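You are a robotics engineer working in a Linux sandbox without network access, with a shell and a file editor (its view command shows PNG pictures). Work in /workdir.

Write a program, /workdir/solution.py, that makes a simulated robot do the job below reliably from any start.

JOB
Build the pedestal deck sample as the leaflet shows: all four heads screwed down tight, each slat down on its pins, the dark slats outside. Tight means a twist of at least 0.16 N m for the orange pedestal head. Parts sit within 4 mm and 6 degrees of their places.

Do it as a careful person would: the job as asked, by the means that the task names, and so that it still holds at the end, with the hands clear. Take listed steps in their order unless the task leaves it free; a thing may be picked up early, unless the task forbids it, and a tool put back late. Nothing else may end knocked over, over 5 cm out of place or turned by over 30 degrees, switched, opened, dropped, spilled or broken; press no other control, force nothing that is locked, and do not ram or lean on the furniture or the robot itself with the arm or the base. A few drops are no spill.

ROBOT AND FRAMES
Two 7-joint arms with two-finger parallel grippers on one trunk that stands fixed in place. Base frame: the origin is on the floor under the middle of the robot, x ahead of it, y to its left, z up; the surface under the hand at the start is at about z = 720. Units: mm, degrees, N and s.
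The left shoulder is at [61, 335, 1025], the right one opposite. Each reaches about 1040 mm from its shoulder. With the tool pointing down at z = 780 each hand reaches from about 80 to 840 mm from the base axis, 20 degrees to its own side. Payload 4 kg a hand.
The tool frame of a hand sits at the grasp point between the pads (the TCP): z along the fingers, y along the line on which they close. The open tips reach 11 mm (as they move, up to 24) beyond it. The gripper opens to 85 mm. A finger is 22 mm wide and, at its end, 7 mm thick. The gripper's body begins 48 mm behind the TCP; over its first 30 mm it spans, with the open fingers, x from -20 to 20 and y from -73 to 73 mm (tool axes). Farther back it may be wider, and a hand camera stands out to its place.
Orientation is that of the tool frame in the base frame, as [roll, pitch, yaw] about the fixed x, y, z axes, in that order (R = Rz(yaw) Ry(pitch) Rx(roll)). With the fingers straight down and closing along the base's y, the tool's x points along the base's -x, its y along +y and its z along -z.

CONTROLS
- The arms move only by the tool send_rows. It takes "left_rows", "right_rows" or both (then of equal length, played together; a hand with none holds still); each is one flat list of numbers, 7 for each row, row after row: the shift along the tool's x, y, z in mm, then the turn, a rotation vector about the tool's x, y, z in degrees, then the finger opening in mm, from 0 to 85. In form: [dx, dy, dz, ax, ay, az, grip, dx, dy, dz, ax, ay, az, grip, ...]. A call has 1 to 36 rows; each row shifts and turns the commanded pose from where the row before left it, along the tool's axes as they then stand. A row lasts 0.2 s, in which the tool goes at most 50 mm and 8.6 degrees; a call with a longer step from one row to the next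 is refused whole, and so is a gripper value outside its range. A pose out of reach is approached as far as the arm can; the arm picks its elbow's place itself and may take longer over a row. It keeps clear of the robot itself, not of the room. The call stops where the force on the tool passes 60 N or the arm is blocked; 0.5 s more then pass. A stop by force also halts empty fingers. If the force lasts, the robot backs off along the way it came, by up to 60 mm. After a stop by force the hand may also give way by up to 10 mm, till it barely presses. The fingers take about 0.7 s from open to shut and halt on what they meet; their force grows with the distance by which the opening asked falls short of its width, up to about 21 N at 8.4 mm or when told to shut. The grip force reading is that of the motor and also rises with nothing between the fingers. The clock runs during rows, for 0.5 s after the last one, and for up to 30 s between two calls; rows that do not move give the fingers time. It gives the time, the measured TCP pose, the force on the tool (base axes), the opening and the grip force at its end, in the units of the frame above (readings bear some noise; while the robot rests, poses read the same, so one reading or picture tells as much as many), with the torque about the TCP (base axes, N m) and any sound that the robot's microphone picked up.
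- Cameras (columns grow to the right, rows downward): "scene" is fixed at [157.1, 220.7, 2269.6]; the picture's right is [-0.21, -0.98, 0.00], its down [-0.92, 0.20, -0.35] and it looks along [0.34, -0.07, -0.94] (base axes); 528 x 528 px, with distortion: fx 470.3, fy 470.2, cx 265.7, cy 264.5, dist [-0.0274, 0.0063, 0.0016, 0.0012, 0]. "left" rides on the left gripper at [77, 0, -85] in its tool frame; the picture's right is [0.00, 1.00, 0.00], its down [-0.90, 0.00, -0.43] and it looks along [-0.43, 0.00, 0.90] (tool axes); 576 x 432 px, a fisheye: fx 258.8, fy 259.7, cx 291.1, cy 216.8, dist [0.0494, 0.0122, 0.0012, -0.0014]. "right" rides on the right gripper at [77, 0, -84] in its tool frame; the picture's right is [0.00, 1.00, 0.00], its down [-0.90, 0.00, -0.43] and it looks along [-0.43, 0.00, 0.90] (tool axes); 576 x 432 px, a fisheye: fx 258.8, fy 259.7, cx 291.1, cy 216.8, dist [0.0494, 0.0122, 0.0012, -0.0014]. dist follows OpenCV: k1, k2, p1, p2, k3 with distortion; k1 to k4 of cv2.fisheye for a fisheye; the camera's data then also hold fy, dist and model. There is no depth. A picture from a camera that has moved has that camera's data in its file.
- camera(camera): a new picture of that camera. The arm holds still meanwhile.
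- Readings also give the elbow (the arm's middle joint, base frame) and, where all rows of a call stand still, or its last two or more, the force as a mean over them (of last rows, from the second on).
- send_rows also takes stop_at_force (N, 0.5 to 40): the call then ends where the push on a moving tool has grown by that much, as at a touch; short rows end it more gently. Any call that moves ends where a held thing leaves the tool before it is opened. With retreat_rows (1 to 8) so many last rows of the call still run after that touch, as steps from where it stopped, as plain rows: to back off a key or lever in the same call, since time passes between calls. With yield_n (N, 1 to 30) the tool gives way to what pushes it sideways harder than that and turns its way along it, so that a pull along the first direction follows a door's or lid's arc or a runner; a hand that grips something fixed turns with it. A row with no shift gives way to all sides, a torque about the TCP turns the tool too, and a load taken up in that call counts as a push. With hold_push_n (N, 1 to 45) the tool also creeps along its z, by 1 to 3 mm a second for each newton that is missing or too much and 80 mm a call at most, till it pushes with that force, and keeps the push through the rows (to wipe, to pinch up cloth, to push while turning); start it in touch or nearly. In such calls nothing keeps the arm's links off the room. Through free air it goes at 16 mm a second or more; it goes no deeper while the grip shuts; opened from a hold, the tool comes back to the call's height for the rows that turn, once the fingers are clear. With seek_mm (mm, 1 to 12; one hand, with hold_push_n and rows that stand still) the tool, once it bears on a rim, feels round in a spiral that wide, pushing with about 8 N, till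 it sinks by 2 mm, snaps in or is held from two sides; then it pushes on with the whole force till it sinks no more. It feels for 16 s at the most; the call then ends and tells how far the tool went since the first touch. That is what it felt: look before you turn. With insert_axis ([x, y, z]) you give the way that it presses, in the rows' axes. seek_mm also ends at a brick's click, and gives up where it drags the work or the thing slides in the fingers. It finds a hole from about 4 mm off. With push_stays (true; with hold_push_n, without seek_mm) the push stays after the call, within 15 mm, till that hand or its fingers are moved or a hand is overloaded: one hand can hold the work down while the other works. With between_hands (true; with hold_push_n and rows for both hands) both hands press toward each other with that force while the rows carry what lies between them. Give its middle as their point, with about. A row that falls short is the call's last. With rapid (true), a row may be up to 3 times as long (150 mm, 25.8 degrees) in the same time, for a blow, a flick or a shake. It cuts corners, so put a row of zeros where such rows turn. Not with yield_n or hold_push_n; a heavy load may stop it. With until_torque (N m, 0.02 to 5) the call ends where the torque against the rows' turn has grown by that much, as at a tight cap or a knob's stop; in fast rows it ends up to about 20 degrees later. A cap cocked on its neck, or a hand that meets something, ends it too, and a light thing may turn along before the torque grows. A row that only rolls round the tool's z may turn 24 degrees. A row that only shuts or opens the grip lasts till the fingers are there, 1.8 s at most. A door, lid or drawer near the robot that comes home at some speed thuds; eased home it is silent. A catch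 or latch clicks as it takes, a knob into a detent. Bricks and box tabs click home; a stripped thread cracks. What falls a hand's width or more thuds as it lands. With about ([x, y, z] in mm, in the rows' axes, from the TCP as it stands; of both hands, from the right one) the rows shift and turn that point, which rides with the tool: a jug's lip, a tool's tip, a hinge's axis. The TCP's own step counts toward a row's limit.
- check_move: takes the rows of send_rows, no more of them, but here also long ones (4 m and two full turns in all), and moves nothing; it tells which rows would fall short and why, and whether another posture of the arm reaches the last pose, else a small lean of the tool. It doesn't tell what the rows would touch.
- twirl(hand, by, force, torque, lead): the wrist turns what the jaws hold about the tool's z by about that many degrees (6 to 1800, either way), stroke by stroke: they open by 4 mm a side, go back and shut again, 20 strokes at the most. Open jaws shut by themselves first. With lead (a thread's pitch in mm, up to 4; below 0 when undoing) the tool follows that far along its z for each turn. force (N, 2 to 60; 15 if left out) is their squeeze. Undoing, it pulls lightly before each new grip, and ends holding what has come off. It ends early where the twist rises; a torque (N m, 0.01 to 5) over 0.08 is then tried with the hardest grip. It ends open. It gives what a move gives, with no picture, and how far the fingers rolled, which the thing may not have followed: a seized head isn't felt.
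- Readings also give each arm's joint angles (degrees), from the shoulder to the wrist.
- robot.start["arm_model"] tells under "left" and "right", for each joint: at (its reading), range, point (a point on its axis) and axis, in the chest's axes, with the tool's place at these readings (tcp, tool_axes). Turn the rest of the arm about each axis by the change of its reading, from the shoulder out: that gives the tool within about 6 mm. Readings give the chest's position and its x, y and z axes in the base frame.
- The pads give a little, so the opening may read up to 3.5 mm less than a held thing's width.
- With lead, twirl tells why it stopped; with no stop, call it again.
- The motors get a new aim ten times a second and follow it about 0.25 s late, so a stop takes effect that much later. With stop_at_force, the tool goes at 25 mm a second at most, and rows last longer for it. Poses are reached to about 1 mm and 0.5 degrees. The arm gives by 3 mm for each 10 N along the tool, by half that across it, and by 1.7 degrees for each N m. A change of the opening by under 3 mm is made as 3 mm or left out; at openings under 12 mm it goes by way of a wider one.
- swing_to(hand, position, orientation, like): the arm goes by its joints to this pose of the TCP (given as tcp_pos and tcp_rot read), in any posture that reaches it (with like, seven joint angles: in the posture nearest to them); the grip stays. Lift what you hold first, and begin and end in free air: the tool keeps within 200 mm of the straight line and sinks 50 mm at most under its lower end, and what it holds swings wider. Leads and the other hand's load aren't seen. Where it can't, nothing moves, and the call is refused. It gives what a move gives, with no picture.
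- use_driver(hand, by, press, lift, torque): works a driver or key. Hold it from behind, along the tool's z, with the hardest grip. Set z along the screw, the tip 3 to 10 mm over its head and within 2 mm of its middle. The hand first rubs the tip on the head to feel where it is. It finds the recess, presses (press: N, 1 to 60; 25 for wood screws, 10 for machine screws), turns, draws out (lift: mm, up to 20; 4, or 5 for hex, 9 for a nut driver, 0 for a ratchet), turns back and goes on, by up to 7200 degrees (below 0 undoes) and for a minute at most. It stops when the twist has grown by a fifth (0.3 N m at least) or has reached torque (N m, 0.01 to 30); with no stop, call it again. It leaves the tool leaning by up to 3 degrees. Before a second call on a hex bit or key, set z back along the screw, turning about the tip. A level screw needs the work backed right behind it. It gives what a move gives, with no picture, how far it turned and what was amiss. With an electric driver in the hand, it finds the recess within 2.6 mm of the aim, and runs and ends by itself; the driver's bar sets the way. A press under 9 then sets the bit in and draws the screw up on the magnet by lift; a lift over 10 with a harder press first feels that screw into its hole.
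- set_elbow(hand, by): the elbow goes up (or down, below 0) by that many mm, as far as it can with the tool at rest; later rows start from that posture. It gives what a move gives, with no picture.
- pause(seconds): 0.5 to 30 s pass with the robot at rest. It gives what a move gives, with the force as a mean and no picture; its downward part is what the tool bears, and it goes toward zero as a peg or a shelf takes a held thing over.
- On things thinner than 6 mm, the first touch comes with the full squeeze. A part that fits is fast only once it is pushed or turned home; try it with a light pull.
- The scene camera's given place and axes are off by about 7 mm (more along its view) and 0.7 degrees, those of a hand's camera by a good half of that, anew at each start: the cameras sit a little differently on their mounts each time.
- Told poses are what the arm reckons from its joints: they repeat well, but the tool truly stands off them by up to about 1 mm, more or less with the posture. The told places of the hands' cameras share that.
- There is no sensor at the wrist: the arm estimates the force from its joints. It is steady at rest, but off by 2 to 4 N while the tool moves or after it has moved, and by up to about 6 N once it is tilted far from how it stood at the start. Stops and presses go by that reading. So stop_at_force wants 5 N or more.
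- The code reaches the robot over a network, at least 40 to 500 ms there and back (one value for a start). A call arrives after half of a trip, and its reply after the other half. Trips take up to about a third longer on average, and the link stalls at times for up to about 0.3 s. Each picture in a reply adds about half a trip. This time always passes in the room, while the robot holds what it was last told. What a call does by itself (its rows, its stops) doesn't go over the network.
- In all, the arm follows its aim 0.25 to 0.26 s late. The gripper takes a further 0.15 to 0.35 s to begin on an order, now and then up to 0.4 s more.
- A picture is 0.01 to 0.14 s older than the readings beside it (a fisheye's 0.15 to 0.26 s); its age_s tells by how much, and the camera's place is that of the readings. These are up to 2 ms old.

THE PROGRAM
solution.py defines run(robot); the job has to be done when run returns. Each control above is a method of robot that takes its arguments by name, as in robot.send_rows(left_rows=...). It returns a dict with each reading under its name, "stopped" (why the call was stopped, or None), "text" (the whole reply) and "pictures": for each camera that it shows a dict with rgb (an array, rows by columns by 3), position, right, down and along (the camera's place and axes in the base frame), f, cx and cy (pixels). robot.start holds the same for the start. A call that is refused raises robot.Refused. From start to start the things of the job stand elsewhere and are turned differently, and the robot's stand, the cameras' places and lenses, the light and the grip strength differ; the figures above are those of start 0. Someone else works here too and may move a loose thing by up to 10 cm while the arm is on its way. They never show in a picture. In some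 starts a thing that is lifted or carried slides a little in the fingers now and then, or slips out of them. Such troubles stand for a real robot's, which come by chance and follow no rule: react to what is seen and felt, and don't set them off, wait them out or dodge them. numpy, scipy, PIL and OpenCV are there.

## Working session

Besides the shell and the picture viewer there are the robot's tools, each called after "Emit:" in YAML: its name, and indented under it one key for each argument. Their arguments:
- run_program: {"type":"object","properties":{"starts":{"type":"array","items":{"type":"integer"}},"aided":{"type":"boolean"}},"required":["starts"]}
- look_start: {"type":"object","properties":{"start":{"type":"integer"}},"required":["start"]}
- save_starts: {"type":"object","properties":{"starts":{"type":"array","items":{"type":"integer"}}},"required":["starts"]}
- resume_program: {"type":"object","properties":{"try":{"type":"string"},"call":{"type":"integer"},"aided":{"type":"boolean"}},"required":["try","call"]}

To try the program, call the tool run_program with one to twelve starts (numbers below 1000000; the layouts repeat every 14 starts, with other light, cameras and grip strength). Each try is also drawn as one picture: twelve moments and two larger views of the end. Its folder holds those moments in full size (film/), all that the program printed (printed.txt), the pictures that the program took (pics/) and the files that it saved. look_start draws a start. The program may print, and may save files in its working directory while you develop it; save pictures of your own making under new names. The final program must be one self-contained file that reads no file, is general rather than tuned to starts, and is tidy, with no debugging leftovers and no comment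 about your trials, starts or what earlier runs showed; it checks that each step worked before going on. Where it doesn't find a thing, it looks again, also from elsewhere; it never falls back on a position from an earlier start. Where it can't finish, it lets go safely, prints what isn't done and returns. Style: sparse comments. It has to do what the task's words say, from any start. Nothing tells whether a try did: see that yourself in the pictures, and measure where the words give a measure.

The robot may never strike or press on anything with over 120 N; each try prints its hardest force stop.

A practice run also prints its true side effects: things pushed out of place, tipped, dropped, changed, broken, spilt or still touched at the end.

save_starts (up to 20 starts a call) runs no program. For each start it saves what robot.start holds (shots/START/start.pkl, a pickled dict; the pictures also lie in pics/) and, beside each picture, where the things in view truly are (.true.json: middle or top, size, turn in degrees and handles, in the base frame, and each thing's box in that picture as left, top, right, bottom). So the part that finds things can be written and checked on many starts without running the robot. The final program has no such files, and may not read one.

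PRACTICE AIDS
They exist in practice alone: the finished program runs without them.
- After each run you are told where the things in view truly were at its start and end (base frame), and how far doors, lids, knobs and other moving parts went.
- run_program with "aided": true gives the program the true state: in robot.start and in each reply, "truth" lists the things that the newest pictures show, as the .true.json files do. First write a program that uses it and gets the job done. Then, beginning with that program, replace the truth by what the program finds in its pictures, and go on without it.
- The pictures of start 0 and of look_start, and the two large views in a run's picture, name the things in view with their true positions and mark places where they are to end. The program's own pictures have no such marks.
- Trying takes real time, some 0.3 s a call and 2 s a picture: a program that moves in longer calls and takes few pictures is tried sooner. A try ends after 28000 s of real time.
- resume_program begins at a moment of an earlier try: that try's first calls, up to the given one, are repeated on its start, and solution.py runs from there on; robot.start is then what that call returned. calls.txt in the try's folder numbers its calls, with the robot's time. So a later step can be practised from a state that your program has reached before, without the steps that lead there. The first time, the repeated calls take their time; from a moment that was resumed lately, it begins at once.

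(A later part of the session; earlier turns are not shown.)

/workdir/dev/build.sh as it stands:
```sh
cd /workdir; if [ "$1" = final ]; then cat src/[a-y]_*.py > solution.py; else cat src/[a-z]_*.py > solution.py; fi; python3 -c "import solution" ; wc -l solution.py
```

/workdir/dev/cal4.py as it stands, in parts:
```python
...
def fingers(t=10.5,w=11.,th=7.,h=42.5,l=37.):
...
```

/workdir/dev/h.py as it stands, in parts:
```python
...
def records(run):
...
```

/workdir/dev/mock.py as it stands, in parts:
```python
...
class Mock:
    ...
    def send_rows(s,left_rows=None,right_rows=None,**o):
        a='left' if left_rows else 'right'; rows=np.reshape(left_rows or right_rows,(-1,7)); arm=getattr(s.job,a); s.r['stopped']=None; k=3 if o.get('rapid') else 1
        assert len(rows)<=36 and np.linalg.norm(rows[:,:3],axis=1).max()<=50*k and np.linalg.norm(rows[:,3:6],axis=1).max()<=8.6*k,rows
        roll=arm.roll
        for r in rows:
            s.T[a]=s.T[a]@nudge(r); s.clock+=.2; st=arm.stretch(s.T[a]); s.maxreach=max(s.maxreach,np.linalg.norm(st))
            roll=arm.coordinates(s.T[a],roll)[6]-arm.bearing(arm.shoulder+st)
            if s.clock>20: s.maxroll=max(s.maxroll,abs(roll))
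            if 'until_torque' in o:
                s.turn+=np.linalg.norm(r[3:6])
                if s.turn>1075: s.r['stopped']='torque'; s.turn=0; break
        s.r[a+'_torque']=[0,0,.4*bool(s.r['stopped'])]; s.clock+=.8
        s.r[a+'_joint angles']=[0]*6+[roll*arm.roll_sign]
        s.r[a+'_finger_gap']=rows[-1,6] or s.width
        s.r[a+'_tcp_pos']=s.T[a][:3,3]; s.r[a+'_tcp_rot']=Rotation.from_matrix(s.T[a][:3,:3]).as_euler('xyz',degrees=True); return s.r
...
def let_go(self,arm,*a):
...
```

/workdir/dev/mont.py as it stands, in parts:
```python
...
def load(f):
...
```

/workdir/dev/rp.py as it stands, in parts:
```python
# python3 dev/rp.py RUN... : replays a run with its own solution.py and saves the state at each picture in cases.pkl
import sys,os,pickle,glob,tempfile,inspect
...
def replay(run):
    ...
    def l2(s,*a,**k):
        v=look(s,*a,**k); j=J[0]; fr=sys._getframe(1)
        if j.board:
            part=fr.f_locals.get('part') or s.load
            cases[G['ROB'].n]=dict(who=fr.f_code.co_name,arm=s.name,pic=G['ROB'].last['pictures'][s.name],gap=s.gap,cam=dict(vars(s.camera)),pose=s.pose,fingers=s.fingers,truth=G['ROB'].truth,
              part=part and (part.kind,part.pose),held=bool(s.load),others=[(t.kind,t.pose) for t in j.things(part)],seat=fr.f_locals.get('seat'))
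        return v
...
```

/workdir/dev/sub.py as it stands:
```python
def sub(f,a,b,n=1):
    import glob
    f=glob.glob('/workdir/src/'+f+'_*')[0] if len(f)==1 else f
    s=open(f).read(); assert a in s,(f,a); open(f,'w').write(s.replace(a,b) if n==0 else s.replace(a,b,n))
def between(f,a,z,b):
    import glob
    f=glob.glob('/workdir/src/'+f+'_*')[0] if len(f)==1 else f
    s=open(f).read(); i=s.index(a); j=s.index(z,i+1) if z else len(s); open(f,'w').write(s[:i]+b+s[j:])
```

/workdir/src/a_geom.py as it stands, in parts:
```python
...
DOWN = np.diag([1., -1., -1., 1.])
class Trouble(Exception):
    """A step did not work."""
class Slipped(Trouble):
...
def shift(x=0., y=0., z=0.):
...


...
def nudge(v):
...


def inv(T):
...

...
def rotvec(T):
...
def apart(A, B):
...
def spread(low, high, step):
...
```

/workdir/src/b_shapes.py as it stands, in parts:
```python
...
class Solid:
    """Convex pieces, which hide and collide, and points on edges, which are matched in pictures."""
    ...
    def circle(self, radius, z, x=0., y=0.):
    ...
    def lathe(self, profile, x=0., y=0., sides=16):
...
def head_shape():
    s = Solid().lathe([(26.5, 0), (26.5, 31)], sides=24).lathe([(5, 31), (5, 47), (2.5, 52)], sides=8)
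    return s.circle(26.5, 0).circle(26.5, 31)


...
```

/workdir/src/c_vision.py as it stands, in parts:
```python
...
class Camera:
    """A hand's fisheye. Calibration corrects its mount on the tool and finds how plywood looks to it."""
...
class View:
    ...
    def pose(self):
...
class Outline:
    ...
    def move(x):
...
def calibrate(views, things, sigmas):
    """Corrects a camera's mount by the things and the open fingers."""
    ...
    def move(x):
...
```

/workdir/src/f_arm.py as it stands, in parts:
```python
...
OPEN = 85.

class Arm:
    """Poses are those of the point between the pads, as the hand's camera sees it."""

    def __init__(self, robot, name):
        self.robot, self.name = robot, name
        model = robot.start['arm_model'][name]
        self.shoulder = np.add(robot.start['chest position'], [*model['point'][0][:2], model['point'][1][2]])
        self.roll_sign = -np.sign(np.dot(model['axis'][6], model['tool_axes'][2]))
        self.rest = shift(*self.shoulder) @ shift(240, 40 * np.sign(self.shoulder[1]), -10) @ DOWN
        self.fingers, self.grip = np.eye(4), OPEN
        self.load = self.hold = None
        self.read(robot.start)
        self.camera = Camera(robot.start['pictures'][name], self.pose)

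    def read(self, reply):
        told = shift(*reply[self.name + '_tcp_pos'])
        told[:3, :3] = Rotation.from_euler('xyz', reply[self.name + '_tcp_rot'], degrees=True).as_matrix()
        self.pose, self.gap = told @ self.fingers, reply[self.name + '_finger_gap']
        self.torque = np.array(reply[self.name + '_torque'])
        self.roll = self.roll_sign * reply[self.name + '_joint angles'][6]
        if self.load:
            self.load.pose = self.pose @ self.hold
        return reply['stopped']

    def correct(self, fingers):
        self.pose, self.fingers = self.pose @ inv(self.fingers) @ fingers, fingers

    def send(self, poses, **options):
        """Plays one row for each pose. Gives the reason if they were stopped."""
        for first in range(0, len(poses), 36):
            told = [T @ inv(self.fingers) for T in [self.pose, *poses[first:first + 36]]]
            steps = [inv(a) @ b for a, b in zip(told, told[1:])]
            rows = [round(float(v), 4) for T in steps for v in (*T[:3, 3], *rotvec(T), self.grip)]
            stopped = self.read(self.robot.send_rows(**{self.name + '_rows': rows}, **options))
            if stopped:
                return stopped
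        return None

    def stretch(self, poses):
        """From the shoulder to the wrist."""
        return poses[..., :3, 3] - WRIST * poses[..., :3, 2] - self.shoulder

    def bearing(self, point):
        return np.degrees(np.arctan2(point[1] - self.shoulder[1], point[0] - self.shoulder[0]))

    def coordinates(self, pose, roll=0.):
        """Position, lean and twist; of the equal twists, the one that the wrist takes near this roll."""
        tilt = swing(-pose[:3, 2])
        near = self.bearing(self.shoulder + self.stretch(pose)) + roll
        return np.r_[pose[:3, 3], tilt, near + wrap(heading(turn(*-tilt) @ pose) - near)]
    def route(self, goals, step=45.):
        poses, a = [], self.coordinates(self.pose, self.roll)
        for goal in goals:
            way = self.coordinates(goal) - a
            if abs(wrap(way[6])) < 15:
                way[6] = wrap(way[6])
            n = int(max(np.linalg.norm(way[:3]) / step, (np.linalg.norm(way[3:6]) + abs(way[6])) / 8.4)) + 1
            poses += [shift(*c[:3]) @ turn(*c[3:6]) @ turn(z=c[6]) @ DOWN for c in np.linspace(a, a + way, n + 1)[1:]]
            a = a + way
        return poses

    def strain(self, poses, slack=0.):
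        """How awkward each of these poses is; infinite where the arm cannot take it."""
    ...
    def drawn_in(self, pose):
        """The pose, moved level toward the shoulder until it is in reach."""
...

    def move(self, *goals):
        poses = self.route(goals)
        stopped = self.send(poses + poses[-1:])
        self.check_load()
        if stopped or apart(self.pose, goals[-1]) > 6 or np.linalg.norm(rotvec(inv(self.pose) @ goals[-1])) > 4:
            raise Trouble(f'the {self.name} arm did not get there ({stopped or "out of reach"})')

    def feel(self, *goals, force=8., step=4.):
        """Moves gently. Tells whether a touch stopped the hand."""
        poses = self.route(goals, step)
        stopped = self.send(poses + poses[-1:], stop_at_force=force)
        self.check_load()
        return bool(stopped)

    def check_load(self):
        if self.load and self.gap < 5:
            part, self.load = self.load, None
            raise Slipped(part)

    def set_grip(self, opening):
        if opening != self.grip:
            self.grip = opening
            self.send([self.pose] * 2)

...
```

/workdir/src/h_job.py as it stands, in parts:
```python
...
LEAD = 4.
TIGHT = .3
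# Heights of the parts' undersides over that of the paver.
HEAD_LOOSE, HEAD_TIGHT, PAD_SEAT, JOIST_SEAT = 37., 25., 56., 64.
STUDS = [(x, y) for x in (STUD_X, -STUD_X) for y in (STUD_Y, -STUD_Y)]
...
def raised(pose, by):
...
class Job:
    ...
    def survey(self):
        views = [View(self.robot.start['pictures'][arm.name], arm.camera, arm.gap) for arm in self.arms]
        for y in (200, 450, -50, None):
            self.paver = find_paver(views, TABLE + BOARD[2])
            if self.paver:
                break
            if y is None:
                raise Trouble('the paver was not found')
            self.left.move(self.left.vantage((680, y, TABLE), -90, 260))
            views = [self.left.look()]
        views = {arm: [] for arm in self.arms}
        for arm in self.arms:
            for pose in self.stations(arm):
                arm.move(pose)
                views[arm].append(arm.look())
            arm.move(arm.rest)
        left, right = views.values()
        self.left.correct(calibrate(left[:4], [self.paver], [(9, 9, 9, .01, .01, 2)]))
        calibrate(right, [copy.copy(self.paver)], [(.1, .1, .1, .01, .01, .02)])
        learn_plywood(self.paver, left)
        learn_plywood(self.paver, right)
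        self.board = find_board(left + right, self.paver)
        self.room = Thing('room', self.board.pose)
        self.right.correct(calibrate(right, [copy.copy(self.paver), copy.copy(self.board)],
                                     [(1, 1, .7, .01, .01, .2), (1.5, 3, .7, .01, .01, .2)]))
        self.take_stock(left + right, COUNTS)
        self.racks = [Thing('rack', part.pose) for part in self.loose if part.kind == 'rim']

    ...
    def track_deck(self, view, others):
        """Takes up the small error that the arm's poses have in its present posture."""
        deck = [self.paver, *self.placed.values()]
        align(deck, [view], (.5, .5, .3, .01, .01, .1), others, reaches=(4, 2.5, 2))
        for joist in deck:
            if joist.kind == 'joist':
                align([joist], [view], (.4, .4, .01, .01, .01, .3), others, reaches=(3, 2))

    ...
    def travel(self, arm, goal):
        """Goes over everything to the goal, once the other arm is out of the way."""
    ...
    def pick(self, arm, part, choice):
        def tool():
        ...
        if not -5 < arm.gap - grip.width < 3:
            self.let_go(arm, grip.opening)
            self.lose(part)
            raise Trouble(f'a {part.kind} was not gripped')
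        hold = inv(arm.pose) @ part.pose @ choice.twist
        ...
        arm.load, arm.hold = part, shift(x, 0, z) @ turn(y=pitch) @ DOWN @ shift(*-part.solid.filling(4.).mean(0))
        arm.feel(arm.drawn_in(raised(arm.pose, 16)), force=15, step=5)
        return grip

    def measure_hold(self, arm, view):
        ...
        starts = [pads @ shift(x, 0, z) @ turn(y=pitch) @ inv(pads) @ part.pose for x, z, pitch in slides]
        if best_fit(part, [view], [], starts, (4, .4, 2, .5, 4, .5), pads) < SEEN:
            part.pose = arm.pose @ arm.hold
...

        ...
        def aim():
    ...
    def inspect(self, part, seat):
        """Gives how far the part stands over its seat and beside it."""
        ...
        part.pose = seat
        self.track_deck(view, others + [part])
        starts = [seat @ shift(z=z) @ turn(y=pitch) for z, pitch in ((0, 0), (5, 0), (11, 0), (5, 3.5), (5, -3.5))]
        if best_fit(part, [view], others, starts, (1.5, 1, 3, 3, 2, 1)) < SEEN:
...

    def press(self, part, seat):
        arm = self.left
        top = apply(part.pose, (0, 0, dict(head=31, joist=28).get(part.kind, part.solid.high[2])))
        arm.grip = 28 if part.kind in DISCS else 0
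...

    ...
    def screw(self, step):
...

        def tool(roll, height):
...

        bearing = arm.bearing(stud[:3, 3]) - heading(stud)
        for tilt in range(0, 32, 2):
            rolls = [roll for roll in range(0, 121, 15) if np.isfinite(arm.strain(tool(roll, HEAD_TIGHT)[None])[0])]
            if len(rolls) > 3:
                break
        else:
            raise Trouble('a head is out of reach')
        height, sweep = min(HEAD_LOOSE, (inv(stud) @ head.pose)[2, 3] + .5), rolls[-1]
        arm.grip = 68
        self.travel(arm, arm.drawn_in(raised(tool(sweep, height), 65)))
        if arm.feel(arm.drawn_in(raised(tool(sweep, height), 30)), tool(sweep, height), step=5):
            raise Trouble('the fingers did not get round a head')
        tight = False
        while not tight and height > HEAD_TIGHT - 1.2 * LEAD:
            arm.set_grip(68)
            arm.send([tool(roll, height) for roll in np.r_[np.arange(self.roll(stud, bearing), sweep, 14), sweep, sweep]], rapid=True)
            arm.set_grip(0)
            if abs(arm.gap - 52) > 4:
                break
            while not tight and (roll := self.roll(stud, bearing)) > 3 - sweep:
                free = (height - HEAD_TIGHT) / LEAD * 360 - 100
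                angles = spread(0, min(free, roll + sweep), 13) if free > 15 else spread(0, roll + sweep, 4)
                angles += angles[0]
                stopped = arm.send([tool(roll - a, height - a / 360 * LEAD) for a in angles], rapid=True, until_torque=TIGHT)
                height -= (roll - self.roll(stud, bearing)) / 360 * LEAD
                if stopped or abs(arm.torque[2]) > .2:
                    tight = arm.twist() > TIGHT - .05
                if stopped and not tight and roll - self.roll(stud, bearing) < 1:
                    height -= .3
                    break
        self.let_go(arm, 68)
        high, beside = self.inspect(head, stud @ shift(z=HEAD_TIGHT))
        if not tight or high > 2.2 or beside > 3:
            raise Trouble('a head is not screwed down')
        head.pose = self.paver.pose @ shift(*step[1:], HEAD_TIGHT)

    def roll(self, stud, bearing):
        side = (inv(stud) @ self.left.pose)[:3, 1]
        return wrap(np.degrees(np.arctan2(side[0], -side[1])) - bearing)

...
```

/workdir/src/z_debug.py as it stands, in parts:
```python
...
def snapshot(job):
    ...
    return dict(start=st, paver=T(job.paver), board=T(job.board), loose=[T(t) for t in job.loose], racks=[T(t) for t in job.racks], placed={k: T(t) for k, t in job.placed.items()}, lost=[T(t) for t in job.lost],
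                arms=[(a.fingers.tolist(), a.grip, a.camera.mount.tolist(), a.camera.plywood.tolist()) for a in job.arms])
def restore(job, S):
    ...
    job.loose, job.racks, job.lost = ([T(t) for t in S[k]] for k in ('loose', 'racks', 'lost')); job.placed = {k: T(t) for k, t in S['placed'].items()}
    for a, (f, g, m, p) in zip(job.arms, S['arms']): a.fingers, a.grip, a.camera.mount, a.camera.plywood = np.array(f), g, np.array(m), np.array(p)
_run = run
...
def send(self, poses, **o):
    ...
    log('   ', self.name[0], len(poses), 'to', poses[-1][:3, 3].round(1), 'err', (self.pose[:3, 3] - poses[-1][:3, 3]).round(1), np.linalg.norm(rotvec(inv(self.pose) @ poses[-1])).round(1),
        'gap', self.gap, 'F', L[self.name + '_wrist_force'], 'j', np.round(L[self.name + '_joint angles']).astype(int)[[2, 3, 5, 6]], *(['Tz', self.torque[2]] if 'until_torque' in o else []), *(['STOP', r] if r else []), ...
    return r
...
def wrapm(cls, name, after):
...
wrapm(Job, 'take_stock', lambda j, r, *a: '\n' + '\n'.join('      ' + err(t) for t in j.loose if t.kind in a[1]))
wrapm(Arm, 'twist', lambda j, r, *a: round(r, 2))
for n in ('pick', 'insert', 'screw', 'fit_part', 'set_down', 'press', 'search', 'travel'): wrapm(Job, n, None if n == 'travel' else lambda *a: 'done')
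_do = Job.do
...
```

```bash
cd /workdir; python3 - <<'EOF'
exec(open('dev/h.py').read())
rec=records('010_start12')
for i,(n,k,o) in enumerate(rec):
    if n=='send_rows' and 135<i<215:
        h=[(t['centre'],t['yaw']) for t in o['truth'] if t['name'].startswith('orang') and t['centre'][1]>0]
        print(i,'T' if 'until_torque' in k else ' ','S' if o['stopped'] else ' ',o['left_finger_gap'],o['left_tcp_pos'],o['left_tcp_rot'][2],h,o['left_torque'][2],o['left_wrist_force'],np.round(o['left_joint angles']).astype(int)[[2,3,6]])
print([(i,o['heard']) for i,(n,k,o) in enumerate(records('010_start0')) if 'heard' in o])
EOF
```

```text
136     69.2 [734.0, 96.6, 859.3] 101.2 [([740.0, 267.0, 782.0], -179.0), ([740.0, 97.0, 794.0], 24.0)] -0.06 [1.2, 1.0, -1.0] [  23   19 -116]
137     69.2 [738.4, 96.2, 793.1] 100.6 [([740.0, 267.0, 782.0], -179.0), ([740.0, 97.0, 794.0], 24.0)] -0.09 [0.1, 0.5, 2.1] [  22   23 -115]
138     69.2 [738.7, 95.6, 794.9] 101.1 [([740.0, 267.0, 782.0], -179.0), ([740.0, 97.0, 794.0], 24.0)] -0.15 [0.0, 1.3, -0.4] [  22   21 -116]
139     53.2 [739.3, 95.5, 795.1] 101.1 [([740.0, 267.0, 782.0], -179.0), ([740.0, 97.0, 794.0], 24.0)] -0.14 [2.5, 1.1, 1.5] [  22   21 -116]
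140 T   53.2 [739.0, 96.1, 792.3] -139.1 [([740.0, 267.0, 782.0], -179.0), ([739.0, 97.0, 791.0], 144.0)] 0.03 [4.4, -0.8, -0.4] [-34  22 113]
141     68.0 [739.0, 96.1, 792.3] -139.1 [([740.0, 267.0, 782.0], -179.0), ([739.0, 97.0, 791.0], 144.0)] -0.03 [0.3, 0.1, -0.9] [-34  22 113]
142     68.0 [737.2, 96.4, 790.5] 101.0 [([740.0, 267.0, 782.0], -179.0), ([739.0, 97.0, 791.0], 144.0)] -0.06 [-0.5, -0.5, 0.7] [  37   23 -112]
143     53.2 [738.9, 97.1, 791.6] 101.0 [([740.0, 267.0, 782.0], -179.0), ([739.0, 97.0, 791.0], 144.0)] -0.08 [1.2, 1.3, 1.9] [  37   23 -112]
144 T   53.2 [735.4, 94.0, 788.7] -139.4 [([739.0, 266.0, 782.0], -180.0), ([737.0, 96.0, 789.0], -96.0)] 0.11 [-1.2, -3.4, -1.2] [-36  22 113]
145     68.0 [735.5, 94.0, 788.7] -139.5 [([739.0, 266.0, 782.0], -180.0), ([737.0, 96.0, 789.0], -96.0)] 0.11 [1.0, 0.3, 0.1] [-36  23 113]
146     68.0 [738.9, 98.7, 789.4] 101.3 [([739.0, 266.0, 782.0], -180.0), ([737.0, 96.0, 789.0], -96.0)] -0.09 [-1.2, 0.1, -0.3] [  27   23 -114]
147     53.6 [735.8, 97.8, 789.8] 101.4 [([739.0, 266.0, 782.0], -180.0), ([737.0, 96.0, 789.0], -96.0)] 0.03 [-8.4, 1.7, 1.7] [  27   23 -114]
148 T   53.6 [736.5, 93.1, 787.0] -139.5 [([740.0, 266.0, 782.0], -179.0), ([739.0, 96.0, 786.0], 24.0)] 0.1 [-11.1, -1.8, 4.2] [-24  23 115]
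149     68.0 [736.4, 93.1, 786.9] -139.5 [([740.0, 266.0, 782.0], -179.0), ([739.0, 96.0, 786.0], 24.0)] 0.06 [1.1, -0.3, 0.2] [-24  23 115]
150     68.0 [743.4, 100.2, 785.2] 101.4 [([740.0, 266.0, 782.0], -179.0), ([739.0, 96.0, 786.0], 34.0)] -0.11 [-0.2, -0.1, -0.7] [  27   21 -115]
151     53.6 [738.6, 98.4, 787.9] 101.1 [([740.0, 266.0, 782.0], -179.0), ([740.0, 96.0, 786.0], 34.0)] -0.12 [-9.2, 1.2, 3.0] [  27   21 -115]
152 T   53.6 [741.5, 97.0, 786.9] 37.0 [([740.0, 266.0, 782.0], -179.0), ([740.0, 96.0, 785.0], -30.0)] 0.09 [-1.4, 1.6, 5.3] [-20  21 -60]
153 T   53.6 [738.0, 92.1, 785.2] -107.1 [([740.0, 266.0, 782.0], -179.0), ([740.0, 96.0, 784.0], -174.0)] 0.02 [-0.2, -4.1, 4.2] [-32  22  82]
154 T   53.6 [736.7, 93.1, 784.6] -139.3 [([740.0, 266.0, 782.0], -179.0), ([740.0, 96.0, 783.0], 154.0)] -0.08 [-2.5, -4.2, 6.6] [-37  23 112]
155     68.4 [736.6, 93.0, 784.6] -139.3 [([740.0, 266.0, 782.0], -179.0), ([740.0, 96.0, 783.0], 154.0)] -0.08 [2.1, 1.0, 1.7] [-37  23 112]
156     68.4 [740.3, 103.4, 780.7] 101.2 [([740.0, 266.0, 782.0], -179.0), ([740.0, 96.0, 784.0], -171.0)] 0.04 [0.0, -1.5, 0.0] [  45   24 -111]
157     54.0 [737.8, 102.3, 781.5] 101.0 [([740.0, 266.0, 782.0], -179.0), ([740.0, 96.0, 784.0], -171.0)] 0.05 [-4.2, 0.4, 3.2] [  44   24 -110]
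158 T   54.0 [739.2, 88.3, 779.9] -42.9 [([738.0, 264.0, 782.0], 179.0), ([734.0, 95.0, 782.0], 45.0)] -0.03 [1.6, -6.6, -6.2] [27 24 30]
159 T S 54.0 [736.6, 100.2, 779.6] -59.0 [([736.0, 278.0, 782.0], -180.0), ([733.0, 108.0, 782.0], 29.0)] -0.14 [1.0, 1.3, -0.8] [28 25 47]
164 T S 54.0 [736.3, 100.0, 779.6] -61.4 [([736.0, 278.0, 782.0], -180.0), ([733.0, 108.0, 782.0], 27.0)] -0.33 [0.4, -0.3, -0.3] [27 26 49]
169     68.0 [736.1, 99.7, 779.3] -61.1 [([736.0, 278.0, 782.0], -180.0), ([733.0, 108.0, 782.0], 27.0)] -0.1 [0.7, -0.3, 1.1] [27 25 49]
170     68.0 [736.5, 100.4, 834.8] -61.1 [([736.0, 278.0, 782.0], -180.0), ([733.0, 108.0, 782.0], 27.0)] -0.07 [0.6, 0.6, 0.9] [27 20 47]
172     68.0 [733.3, 97.0, 861.0] 100.9 [([736.0, 278.0, 782.0], -180.0), ([733.0, 108.0, 782.0], 27.0)] -0.05 [-0.6, 1.1, 0.7] [  40   18 -114]
173     68.0 [738.5, 94.9, 795.6] 100.8 [([736.0, 278.0, 782.0], -180.0), ([733.0, 108.0, 782.0], 27.0)] 0.0 [0.9, 0.0, 1.7] [  39   22 -112]
174     68.0 [738.5, 96.0, 796.0] 100.9 [([736.0, 278.0, 782.0], -180.0), ([733.0, 108.0, 782.0], 27.0)] -0.12 [1.7, -0.1, 0.9] [  39   23 -112]
175     53.6 [735.3, 95.1, 796.6] 101.2 [([736.0, 278.0, 782.0], -180.0), ([733.0, 108.0, 782.0], 27.0)] 0.07 [-3.9, -0.5, 2.2] [  39   23 -112]
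176 T S 51.6 [735.5, 89.9, 796.4] 94.4 [([736.0, 278.0, 782.0], -180.0), ([734.0, 108.0, 782.0], 28.0)] -0.39 [6.2, -3.4, -0.4] [  35   22 -107]
181     68.0 [735.6, 89.8, 796.5] 94.4 [([736.0, 279.0, 782.0], -180.0), ([734.0, 109.0, 782.0], 28.0)] -0.05 [0.2, 1.7, 0.5] [  35   22 -107]
182     68.0 [731.3, 94.8, 851.7] 95.3 [([736.0, 279.0, 782.0], -180.0), ([734.0, 109.0, 782.0], 28.0)] -0.08 [0.7, 0.4, -1.0] [  35   18 -109]
184     68.0 [735.9, 97.2, 848.6] 101.2 [([736.0, 279.0, 782.0], -180.0), ([734.0, 109.0, 782.0], 28.0)] -0.04 [1.2, 0.5, 0.7] [  36   18 -115]
185     68.0 [737.9, 94.2, 784.4] 100.7 [([736.0, 279.0, 782.0], -180.0), ([734.0, 109.0, 782.0], 28.0)] -0.02 [-0.1, 1.0, 1.8] [  35   23 -112]
186     68.0 [738.3, 95.8, 784.5] 100.7 [([736.0, 279.0, 782.0], -180.0), ([734.0, 109.0, 782.0], 28.0)] -0.04 [-1.1, 0.6, 0.2] [  35   24 -112]
187     53.2 [736.4, 95.4, 785.1] 101.0 [([736.0, 279.0, 782.0], -180.0), ([734.0, 109.0, 782.0], 28.0)] -0.08 [-3.0, -0.4, 3.7] [  35   24 -112]
188 T S 53.2 [735.9, 95.2, 785.0] 98.8 [([736.0, 279.0, 782.0], -180.0), ([734.0, 109.0, 782.0], 26.0)] -0.34 [0.9, 1.4, -1.8] [  34   24 -110]
193     68.4 [736.0, 95.4, 785.1] 99.1 [([736.0, 279.0, 782.0], -180.0), ([734.0, 109.0, 782.0], 26.0)] -0.12 [0.8, 1.1, -1.0] [  34   24 -111]
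194     68.4 [737.0, 95.4, 839.9] 99.1 [([736.0, 279.0, 782.0], -180.0), ([734.0, 109.0, 782.0], 26.0)] -0.09 [0.3, 0.0, 0.8] [  34   17 -113]
196     68.4 [735.4, 96.2, 849.6] 100.9 [([736.0, 279.0, 782.0], -180.0), ([734.0, 109.0, 782.0], 26.0)] -0.1 [0.5, -1.4, 0.9] [  34   17 -115]
197     68.8 [738.1, 95.1, 784.5] 100.9 [([736.0, 279.0, 782.0], -180.0), ([734.0, 109.0, 782.0], 26.0)] -0.08 [1.1, -0.1, 0.2] [  33   23 -113]
198     68.4 [737.7, 95.5, 784.3] 100.9 [([736.0, 279.0, 782.0], -180.0), ([734.0, 109.0, 782.0], 26.0)] -0.01 [0.5, 0.4, 0.3] [  33   25 -112]
199     53.2 [736.5, 95.2, 784.5] 100.9 [([736.0, 279.0, 782.0], -180.0), ([734.0, 109.0, 782.0], 26.0)] -0.06 [-3.3, 0.5, 0.8] [  33   25 -112]
200 T S 52.8 [736.0, 94.5, 784.7] 98.7 [([736.0, 279.0, 782.0], -180.0), ([734.0, 109.0, 782.0], 25.0)] -0.2 [-1.0, 0.3, -0.1] [  33   25 -110]
205 T S 52.8 [735.7, 93.2, 784.5] 96.2 [([736.0, 279.0, 782.0], -180.0), ([734.0, 109.0, 782.0], 25.0)] -0.24 [2.9, -3.2, -1.1] [  32   25 -108]
210 T S 52.8 [735.2, 93.2, 784.4] 94.0 [([736.0, 279.0, 782.0], -180.0), ([734.0, 109.0, 782.0], 24.0)] -0.22 [-0.8, -0.6, 0.7] [  32   25 -106]
[(348, 'thud, thud, thud')]
```

```bash
cd /workdir; python3 - <<'EOF'
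exec(open('dev/sub.py').read())
between('f','class Arm:','    def stretch(','''class Arm:
    """Keeps the measured pose, and the commanded one (aim) from which the rows go on."""

    def __init__(self, robot, name):
        self.robot, self.name = robot, name
        model = robot.start['arm_model'][name]
        self.shoulder = np.add(robot.start['chest position'], [*model['point'][0][:2], model['point'][1][2]])
        self.roll_sign = -np.sign(np.dot(model['axis'][6], model['tool_axes'][2]))
        self.rest = shift(*self.shoulder) @ shift(240, 40 * np.sign(self.shoulder[1]), -10) @ DOWN
        self.grip, self.load, self.hold, self.width = OPEN, None, None, 0.
        self.read(robot.start)
        self.aim = self.pose
        self.camera = Camera(robot.start['pictures'][name], self.pose)

    def read(self, reply):
        self.pose = shift(*reply[self.name + '_tcp_pos'])
        self.pose[:3, :3] = Rotation.from_euler('xyz', reply[self.name + '_tcp_rot'], degrees=True).as_matrix()
        self.gap, self.twist = reply[self.name + '_finger_gap'], reply[self.name + '_torque'][2]
        self.roll = self.roll_sign * reply[self.name + '_joint angles'][6]
        if self.load:
            self.load.pose = self.pose @ self.hold
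        return reply['stopped']

    def send(self, poses, **options):
        """Plays one row for each pose. Gives the reason if they were stopped."""
        for first in range(0, len(poses), 36):
            way = [self.aim, *poses[first:first + 36]]
            steps = [inv(a) @ b for a, b in zip(way, way[1:])]
            rows = [round(float(v), 5) for T in steps for v in (*T[:3, 3], *rotvec(T), self.grip)]
            stopped = self.read(self.robot.send_rows(**{self.name + '_rows': rows}, **options))
            self.aim = self.pose if stopped or not self.is_at(way[-1]) else way[-1]
            if self.load and (self.gap < self.width - 6 or 'left the tool' in (stopped or '')):
                part, self.load = self.load, None
                raise Slipped(part)
            if stopped:
                return stopped
        return None

    def is_at(self, pose):
        return apart(self.pose, pose) < 7 and np.linalg.norm(rotvec(inv(self.pose) @ pose)) < 4

''')
sub('f',"self.coordinates(self.pose, self.roll)","self.coordinates(self.aim, self.roll)")
between('f','    def move(self',None,'''    def move(self, *goals):
        poses = self.route(goals, 30. if self.load else 45.)
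        stopped = self.send(poses + poses[-1:])
        if stopped or not self.is_at(goals[-1]):
            raise Trouble(f'the {self.name} arm did not get there ({stopped or "out of reach"})')
        miss = inv(self.aim) @ self.pose
        self.aim = self.aim @ nudge(np.r_[miss[:3, 3], rotvec(miss)] / 4)

    def feel(self, *goals, force=8., step=4.):
        """Moves gently. Tells whether a touch stopped the hand."""
        poses = self.route(goals, step)
        return bool(self.send(poses + poses[-1:], stop_at_force=force))

    def set_grip(self, opening):
        if opening != self.grip:
            self.grip = opening
            self.send([self.aim] * 2)

    def look(self):
        return View(self.robot.camera(camera=self.name)['pictures'][self.name], self.camera, self.pose, self.gap)


''')
sub('b',"Solid().lathe([(26.5, 0), (26.5, 31)], sides=24).lathe([(5, 31), (5, 47), (2.5, 52)], sides=8)","Solid().lathe([(26.3, 0), (26.3, 29.8)], sides=24).lathe([(4.9, 29.8), (4.9, 49), (3, 52)], sides=8)")
sub('b',"s.circle(26.5, 0).circle(26.5, 31)","s.circle(26.3, 0).circle(26.3, 29.8).circle(3, 52)")
sub('h',"37., 25., 56., 64.","37., 25., 55., 63.")
sub('h',"dict(head=31, joist=28)","dict(head=30, joist=28)")
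sub('h',"self.left.correct(calibrate(left[:4], [self.paver], [(9, 9, 9, .01, .01, 2)]))","calibrate(left[:4], [self.paver], [(9, 9, 9, .01, .01, 2)])")
sub('h',"""self.right.correct(calibrate(right, [copy.copy(self.paver), copy.copy(self.board)],
                                     [(1, 1, .7, .01, .01, .2), (1.5, 3, .7, .01, .01, .2)]))""","""calibrate(right, [copy.copy(self.paver), copy.copy(self.board)], [(1, 1, .7, .01, .01, .2), (1.5, 3, .7, .01, .01, .2)])""")
sub('h',"        arm.feel(arm.drawn_in(raised(arm.pose, 16))","        arm.width = arm.gap\n        arm.feel(arm.drawn_in(raised(arm.pose, 16))")
sub('h',"(4, .4, 2, .5, 4, .5)","(4, .6, 2, .7, 4, .5)")
sub('h',"TIGHT = .3\n","TIGHT = .2\n")
between('h',"        for tilt in range(0, 32, 2):","    def roll(",'''        for tilt in range(0, 32, 2):
            rolls = [roll for roll in range(0, 101, 20) if np.isfinite(arm.strain(tool(roll, HEAD_TIGHT)[None])[0])]
            if len(rolls) > 3:
                break
        else:
            raise Trouble('a head is out of reach')
        height, sweep = min(HEAD_LOOSE, (inv(stud) @ head.pose)[2, 3] + .5), rolls[-1]
        arm.grip = 68
        self.travel(arm, arm.drawn_in(raised(tool(sweep, height), 65)))
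        if arm.feel(arm.drawn_in(raised(tool(sweep, height), 30)), tool(sweep, height), step=5):
            raise Trouble('the fingers did not get round a head')
        tight, stalls = False, 0
        while not tight and height > HEAD_TIGHT - 1.2 * LEAD:
            if (roll := self.roll(stud, bearing)) < 25 - sweep:
                arm.set_grip(68)
                arm.send([tool(r, height) for r in np.r_[np.arange(roll, sweep, 8.), sweep, sweep]])
            arm.set_grip(0)
            if abs(arm.gap - 52) > 4:
                break
            roll, free = self.roll(stud, bearing), (height - HEAD_TIGHT) / LEAD * 360 - 70
            angles = spread(0, min(free, roll + sweep), 7) if free > 25 else spread(0, roll + sweep, 3.5)
            stopped = arm.send([tool(roll - a, height - a / 360 * LEAD) for a in angles + angles[0]], until_torque=1.7 * TIGHT)
            turned = roll - self.roll(stud, bearing)
            height -= turned / 360 * LEAD
            stalls = stalls + 1 if stopped and turned < 12 else 0
            if stopped:
                twist = arm.twist
                arm.set_grip(68)
                tight = arm.twist - twist > TIGHT or stalls > 2
        self.let_go(arm, 68)
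        high, beside = self.inspect(head, stud @ shift(z=HEAD_TIGHT))
        if not tight or high > 2.2 or beside > 3:
            raise Trouble('a head is not screwed down')
        head.pose = self.paver.pose @ shift(*step[1:], HEAD_TIGHT)

''')
sub('h',"(inv(stud) @ self.left.pose)[:3, 1]","(inv(stud) @ self.left.aim)[:3, 1]")
sub('h',"""        self.track_deck(view, others + [part])
        starts""","""        before = self.paver.pose
        self.track_deck(view, others + [part])
        seat = self.paver.pose @ inv(before) @ seat
        starts""")
sub('h',"(.5, .5, .3, .01, .01, .1), others, reaches=(4, 2.5, 2))","(1, 1, .3, .01, .01, .3), others, reaches=(7, 4, 2.5, 2))")
sub('z',"(a.fingers.tolist(), a.grip,","(a.aim.tolist(), a.grip,")
sub('z',"a.fingers, a.grip,","a.aim, a.grip,")
sub('z',"wrapm(Arm, 'twist', lambda j, r, *a: round(r, 2))\n","")
sub('z',"*(['Tz', self.torque[2]] if 'until_torque' in o else [])","'T' if 'until_torque' in o else 't', self.twist")
sub('z',"*(['STOP', r] if r else [])","*(['STOP', r[11:70]] if r else [])")
sub('dev/rp.py',"fingers=s.fingers,","")
sub('dev/mock.py',"[0,0,.4*bool","[0,0,-.4*bool")
EOF
python3 dev/mock.py 0 1; sh dev/build.sh
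```

```text
0 Lhe15/0 Rhe0/0>(557,-234) Lhe8/0 Rhe7/0>(668,-143) Lhe15/0 Rhe14/0>(668,-143) Lhe15/0 Lpa0/1 Rpa0/1>(594,-143) Lpa0/2 Rpa0/1>(594,-143) Lpa0/2 Lpa28/2 Ljo0/0 Ljo8/0 Lri8/0 lean7 Lri8/0 Lwa0/0>(594,-35) Lsa0/0 Lsa0/0 Lwa0/0 lean1 Lwa0/0 | clock 917 pics 86 reach 727 roll 101 cpu 12
1 Lhe7/0 Lhe11/0 Lhe13/0 Lhe22/0 Rpa0/1>(644,-143) Lpa8/3 Rpa0/1>(644,-143) Lpa15/3 Rpa15/3>(607,-143) Lpa0/2 Rpa11/4>(644,-143) Lpa8/3 Ljo15/2 Ljo15/0 Lri15/0 lean14 Lri22/0 Lsa15/0 Lwa7/0>(644,-35) Lsa0/0 Lwa0/0 lean10 Lwa0/0 | clock 914 pics 83 reach 727 roll 112 cpu 10
1464 solution.py
```

Emit:
run_program:
  starts: [0,1,12,13]
  aided: true

```text
start 0: the program ran to its end; ended at 0 s after 0 calls; force stops 0; side effects: none; picture: runs/011_start0/film.png
truly, at the start (base frame, mm): black joist pad middle [590.0, -146.0, 735.0], turned -101.0 degrees; black joist pad middle [684.0, -367.0, 735.0], turned 20.0 degrees; black joist pad middle [684.0, -242.0, 735.0], turned 112.0 degrees; black joist pad middle [546.0, -389.0, 735.0], turned 103.0 degrees; aluminum joist middle [673.0, -2.0, 750.0], turned -90.0 degrees; ivory rim board middle [668.0, 688.0, 754.0], turned 0.0 degrees; aluminum joist middle [673.0, -70.0, 750.0], turned -90.0 degrees; ivory rim board middle [668.0, 733.0, 754.0], turned 0.0 degrees; walnut deck slat middle [673.0, 378.0, 741.0], turned 0.0 degrees; sand deck slat middle [673.0, 458.0, 741.0], turned 0.0 degrees; sand deck slat middle [673.0, 618.0, 741.0], turned 0.0 degrees; walnut deck slat middle [673.0, 538.0, 741.0], turned 0.0 degrees; orange pedestal head middle [840.0, -226.0, 753.0], turned -180.0 degrees; orange pedestal head middle [591.0, -238.0, 757.0], turned -159.0 degrees; orange pedestal head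 middle [793.0, -148.0, 757.0], turned 145.0 degrees; orange pedestal head middle [770.0, -363.0, 757.0], turned -47.0 degrees
truly, at the end (base frame, mm): black joist pad middle [590.0, -146.0, 735.0], turned -101.0 degrees; black joist pad middle [684.0, -367.0, 735.0], turned 20.0 degrees; black joist pad middle [684.0, -242.0, 735.0], turned 112.0 degrees; black joist pad middle [546.0, -389.0, 735.0], turned 103.0 degrees; aluminum joist middle [673.0, -2.0, 750.0], turned -90.0 degrees; ivory rim board middle [668.0, 688.0, 754.0], turned 0.0 degrees; aluminum joist middle [673.0, -70.0, 750.0], turned -90.0 degrees; ivory rim board middle [668.0, 733.0, 754.0], turned 0.0 degrees; walnut deck slat middle [673.0, 378.0, 741.0], turned 0.0 degrees; sand deck slat middle [673.0, 458.0, 741.0], turned 0.0 degrees; sand deck slat middle [673.0, 618.0, 741.0], turned 0.0 degrees; walnut deck slat middle [673.0, 538.0, 741.0], turned 0.0 degrees; orange pedestal head middle [840.0, -226.0, 753.0], turned -180.0 degrees; orange pedestal head middle [591.0, -238.0, 757.0], turned -159.0 degrees; orange pedestal head middle [793.0, -148.0, 757.0], turned 145.0 degrees; orange pedestal head middle [770.0, -363.0, 757.0], turned -47.0 degrees
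Traceback (most recent call last):
  File "solution.py", line 1419, in run
    try: _run(ROB)
         ~~~~^^^^^
  File "solution.py", line 1369, in run
    job.survey()
    ~~~~~~~~~~^^
  File "solution.py", line 980, in survey
    views = [View(self.robot.start['pictures'][arm.name], arm.camera, arm.gap) for arm in self.arms]
             ~~~~^^^^^^^^^^^^^^^^^^^^^^^^^^^^^^^^^^^^^^^^^^^^^^^^^^^^^^^^^^^^^
TypeError: View.__init__() missing 1 required positional argument: 'gap'

END clock 0 cpu 1

start 1: the program ran to its end; ended at 0 s after 0 calls; force stops 0; side effects: none; picture: runs/011_start1/film.png
truly, at the start (base frame, mm): black joist pad middle [728.0, -315.0, 735.0], turned 145.0 degrees; black joist pad middle [770.0, -396.0, 732.0], turned 159.0 degrees; black joist pad middle [831.0, -278.0, 735.0], turned -157.0 degrees; black joist pad middle [590.0, -384.0, 735.0], turned 66.0 degrees; aluminum joist middle [739.0, -18.0, 750.0], turned -92.0 degrees; ivory rim board middle [718.0, 688.0, 754.0], turned 0.0 degrees; aluminum joist middle [723.0, -70.0, 750.0], turned -90.0 degrees; ivory rim board middle [718.0, 733.0, 754.0], turned 0.0 degrees; walnut deck slat middle [676.0, 386.0, 741.0], turned 0.0 degrees; sand deck slat middle [723.0, 458.0, 741.0], turned 0.0 degrees; sand deck slat middle [723.0, 618.0, 741.0], turned 0.0 degrees; walnut deck slat middle [723.0, 538.0, 741.0], turned 0.0 degrees; orange pedestal head middle [549.0, 8.0, 754.0], turned -51.0 degrees; orange pedestal head middle [583.0, -177.0, 757.0], turned 158.0 degrees; orange pedestal head middle [552.0, 100.0, 755.0], turned 175.0 degrees; orange pedestal head middle [678.0, -208.0, 757.0], turned 5.0 degrees
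truly, at the end (base frame, mm): black joist pad middle [728.0, -315.0, 735.0], turned 145.0 degrees; black joist pad middle [770.0, -396.0, 732.0], turned 159.0 degrees; black joist pad middle [831.0, -278.0, 735.0], turned -157.0 degrees; black joist pad middle [590.0, -384.0, 735.0], turned 66.0 degrees; aluminum joist middle [739.0, -18.0, 750.0], turned -92.0 degrees; ivory rim board middle [718.0, 688.0, 754.0], turned 0.0 degrees; aluminum joist middle [723.0, -70.0, 750.0], turned -90.0 degrees; ivory rim board middle [718.0, 733.0, 754.0], turned 0.0 degrees; walnut deck slat middle [676.0, 386.0, 741.0], turned 0.0 degrees; sand deck slat middle [723.0, 458.0, 741.0], turned 0.0 degrees; sand deck slat middle [723.0, 618.0, 741.0], turned 0.0 degrees; walnut deck slat middle [723.0, 538.0, 741.0], turned 0.0 degrees; orange pedestal head middle [549.0, 8.0, 754.0], turned -51.0 degrees; orange pedestal head middle [583.0, -177.0, 757.0], turned 158.0 degrees; orange pedestal head middle [552.0, 100.0, 755.0], turned 175.0 degrees; orange pedestal head middle [678.0, -208.0, 757.0], turned 5.0 degrees
Traceback (most recent call last):
  File "solution.py", line 1419, in run
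    try: _run(ROB)
         ~~~~^^^^^
  File "solution.py", line 1369, in run
    job.survey()
    ~~~~~~~~~~^^
  File "solution.py", line 980, in survey
    views = [View(self.robot.start['pictures'][arm.name], arm.camera, arm.gap) for arm in self.arms]
             ~~~~^^^^^^^^^^^^^^^^^^^^^^^^^^^^^^^^^^^^^^^^^^^^^^^^^^^^^^^^^^^^^
TypeError: View.__init__() missing 1 required positional argument: 'gap'

END clock 0 cpu 1

start 12: the program ran to its end; ended at 0 s after 0 calls; force stops 0; side effects: none; picture: runs/011_start12/film.png
truly, at the start (base frame, mm): black joist pad middle [554.0, -331.0, 735.0], turned -19.0 degrees; black joist pad middle [699.0, -373.0, 735.0], turned -75.0 degrees; black joist pad middle [789.0, -336.0, 735.0], turned 128.0 degrees; black joist pad middle [830.0, -187.0, 732.0], turned -165.0 degrees; aluminum joist middle [833.0, -12.0, 749.0], turned -92.0 degrees; ivory rim board middle [668.0, 688.0, 754.0], turned 0.0 degrees; aluminum joist middle [673.0, -70.0, 750.0], turned -90.0 degrees; ivory rim board middle [668.0, 733.0, 754.0], turned 0.0 degrees; walnut deck slat middle [673.0, 378.0, 741.0], turned 0.0 degrees; sand deck slat middle [673.0, 458.0, 741.0], turned 0.0 degrees; sand deck slat middle [673.0, 618.0, 741.0], turned 0.0 degrees; walnut deck slat middle [673.0, 538.0, 741.0], turned 0.0 degrees; orange pedestal head middle [573.0, -152.0, 757.0], turned 180.0 degrees; orange pedestal head middle [556.0, -242.0, 757.0], turned 24.0 degrees; orange pedestal head middle [716.0, -140.0, 757.0], turned -179.0 degrees; orange pedestal head middle [668.0, -242.0, 757.0], turned 180.0 degrees
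truly, at the end (base frame, mm): black joist pad middle [554.0, -331.0, 735.0], turned -19.0 degrees; black joist pad middle [699.0, -373.0, 735.0], turned -75.0 degrees; black joist pad middle [789.0, -336.0, 735.0], turned 128.0 degrees; black joist pad middle [830.0, -187.0, 732.0], turned -165.0 degrees; aluminum joist middle [833.0, -12.0, 749.0], turned -92.0 degrees; ivory rim board middle [668.0, 688.0, 754.0], turned 0.0 degrees; aluminum joist middle [673.0, -70.0, 750.0], turned -90.0 degrees; ivory rim board middle [668.0, 733.0, 754.0], turned 0.0 degrees; walnut deck slat middle [673.0, 378.0, 741.0], turned 0.0 degrees; sand deck slat middle [673.0, 458.0, 741.0], turned 0.0 degrees; sand deck slat middle [673.0, 618.0, 741.0], turned 0.0 degrees; walnut deck slat middle [673.0, 538.0, 741.0], turned 0.0 degrees; orange pedestal head middle [573.0, -152.0, 757.0], turned 180.0 degrees; orange pedestal head middle [556.0, -242.0, 757.0], turned 24.0 degrees; orange pedestal head middle [716.0, -140.0, 757.0], turned -179.0 degrees; orange pedestal head middle [668.0, -242.0, 757.0], turned 180.0 degrees
Traceback (most recent call last):
  File "solution.py", line 1419, in run
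    try: _run(ROB)
         ~~~~^^^^^
  File "solution.py", line 1369, in run
    job.survey()
    ~~~~~~~~~~^^
  File "solution.py", line 980, in survey
    views = [View(self.robot.start['pictures'][arm.name], arm.camera, arm.gap) for arm in self.arms]
             ~~~~^^^^^^^^^^^^^^^^^^^^^^^^^^^^^^^^^^^^^^^^^^^^^^^^^^^^^^^^^^^^^
TypeError: View.__init__() missing 1 required positional argument: 'gap'

END clock 0 cpu 1

start 13: the program ran to its end; ended at 0 s after 0 calls; force stops 0; side effects: none; picture: runs/011_start13/film.png
truly, at the start (base frame, mm): black joist pad middle [548.0, -318.0, 735.0], turned 41.0 degrees; black joist pad middle [757.0, -391.0, 734.0], turned -111.0 degrees; black joist pad middle [829.0, -270.0, 733.0], turned 16.0 degrees; black joist pad middle [518.0, -155.0, 735.0], turned -89.0 degrees; aluminum joist middle [720.0, 2.0, 750.0], turned 92.0 degrees; ivory rim board middle [668.0, 688.0, 754.0], turned 0.0 degrees; aluminum joist middle [683.0, -66.0, 750.0], turned 89.0 degrees; ivory rim board middle [668.0, 733.0, 754.0], turned 0.0 degrees; walnut deck slat middle [526.0, 262.0, 741.0], turned 86.0 degrees; sand deck slat middle [673.0, 458.0, 741.0], turned 0.0 degrees; sand deck slat middle [673.0, 618.0, 741.0], turned 0.0 degrees; walnut deck slat middle [673.0, 538.0, 741.0], turned 0.0 degrees; orange pedestal head middle [525.0, 61.0, 757.0], turned -67.0 degrees; orange pedestal head middle [527.0, -227.0, 757.0], turned 108.0 degrees; orange pedestal head middle [700.0, -229.0, 757.0], turned -34.0 degrees; orange pedestal head middle [553.0, -406.0, 752.0], turned -66.0 degrees
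truly, at the end (base frame, mm): black joist pad middle [548.0, -318.0, 735.0], turned 41.0 degrees; black joist pad middle [757.0, -391.0, 734.0], turned -111.0 degrees; black joist pad middle [829.0, -270.0, 733.0], turned 16.0 degrees; black joist pad middle [518.0, -155.0, 735.0], turned -89.0 degrees; aluminum joist middle [720.0, 2.0, 750.0], turned 92.0 degrees; ivory rim board middle [668.0, 688.0, 754.0], turned 0.0 degrees; aluminum joist middle [683.0, -66.0, 750.0], turned 89.0 degrees; ivory rim board middle [668.0, 733.0, 754.0], turned 0.0 degrees; walnut deck slat middle [526.0, 262.0, 741.0], turned 86.0 degrees; sand deck slat middle [673.0, 458.0, 741.0], turned 0.0 degrees; sand deck slat middle [673.0, 618.0, 741.0], turned 0.0 degrees; walnut deck slat middle [673.0, 538.0, 741.0], turned 0.0 degrees; orange pedestal head middle [525.0, 61.0, 757.0], turned -67.0 degrees; orange pedestal head middle [527.0, -227.0, 757.0], turned 108.0 degrees; orange pedestal head middle [700.0, -229.0, 757.0], turned -34.0 degrees; orange pedestal head middle [553.0, -406.0, 752.0], turned -66.0 degrees
Traceback (most recent call last):
  File "solution.py", line 1419, in run
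    try: _run(ROB)
         ~~~~^^^^^
  File "solution.py", line 1369, in run
    job.survey()
    ~~~~~~~~~~^^
  File "solution.py", line 980, in survey
    views = [View(self.robot.start['pictures'][arm.name], arm.camera, arm.gap) for arm in self.arms]
             ~~~~^^^^^^^^^^^^^^^^^^^^^^^^^^^^^^^^^^^^^^^^^^^^^^^^^^^^^^^^^^^^^
TypeError: View.__init__() missing 1 required positional argument: 'gap'

END clock 0 cpu 1
```

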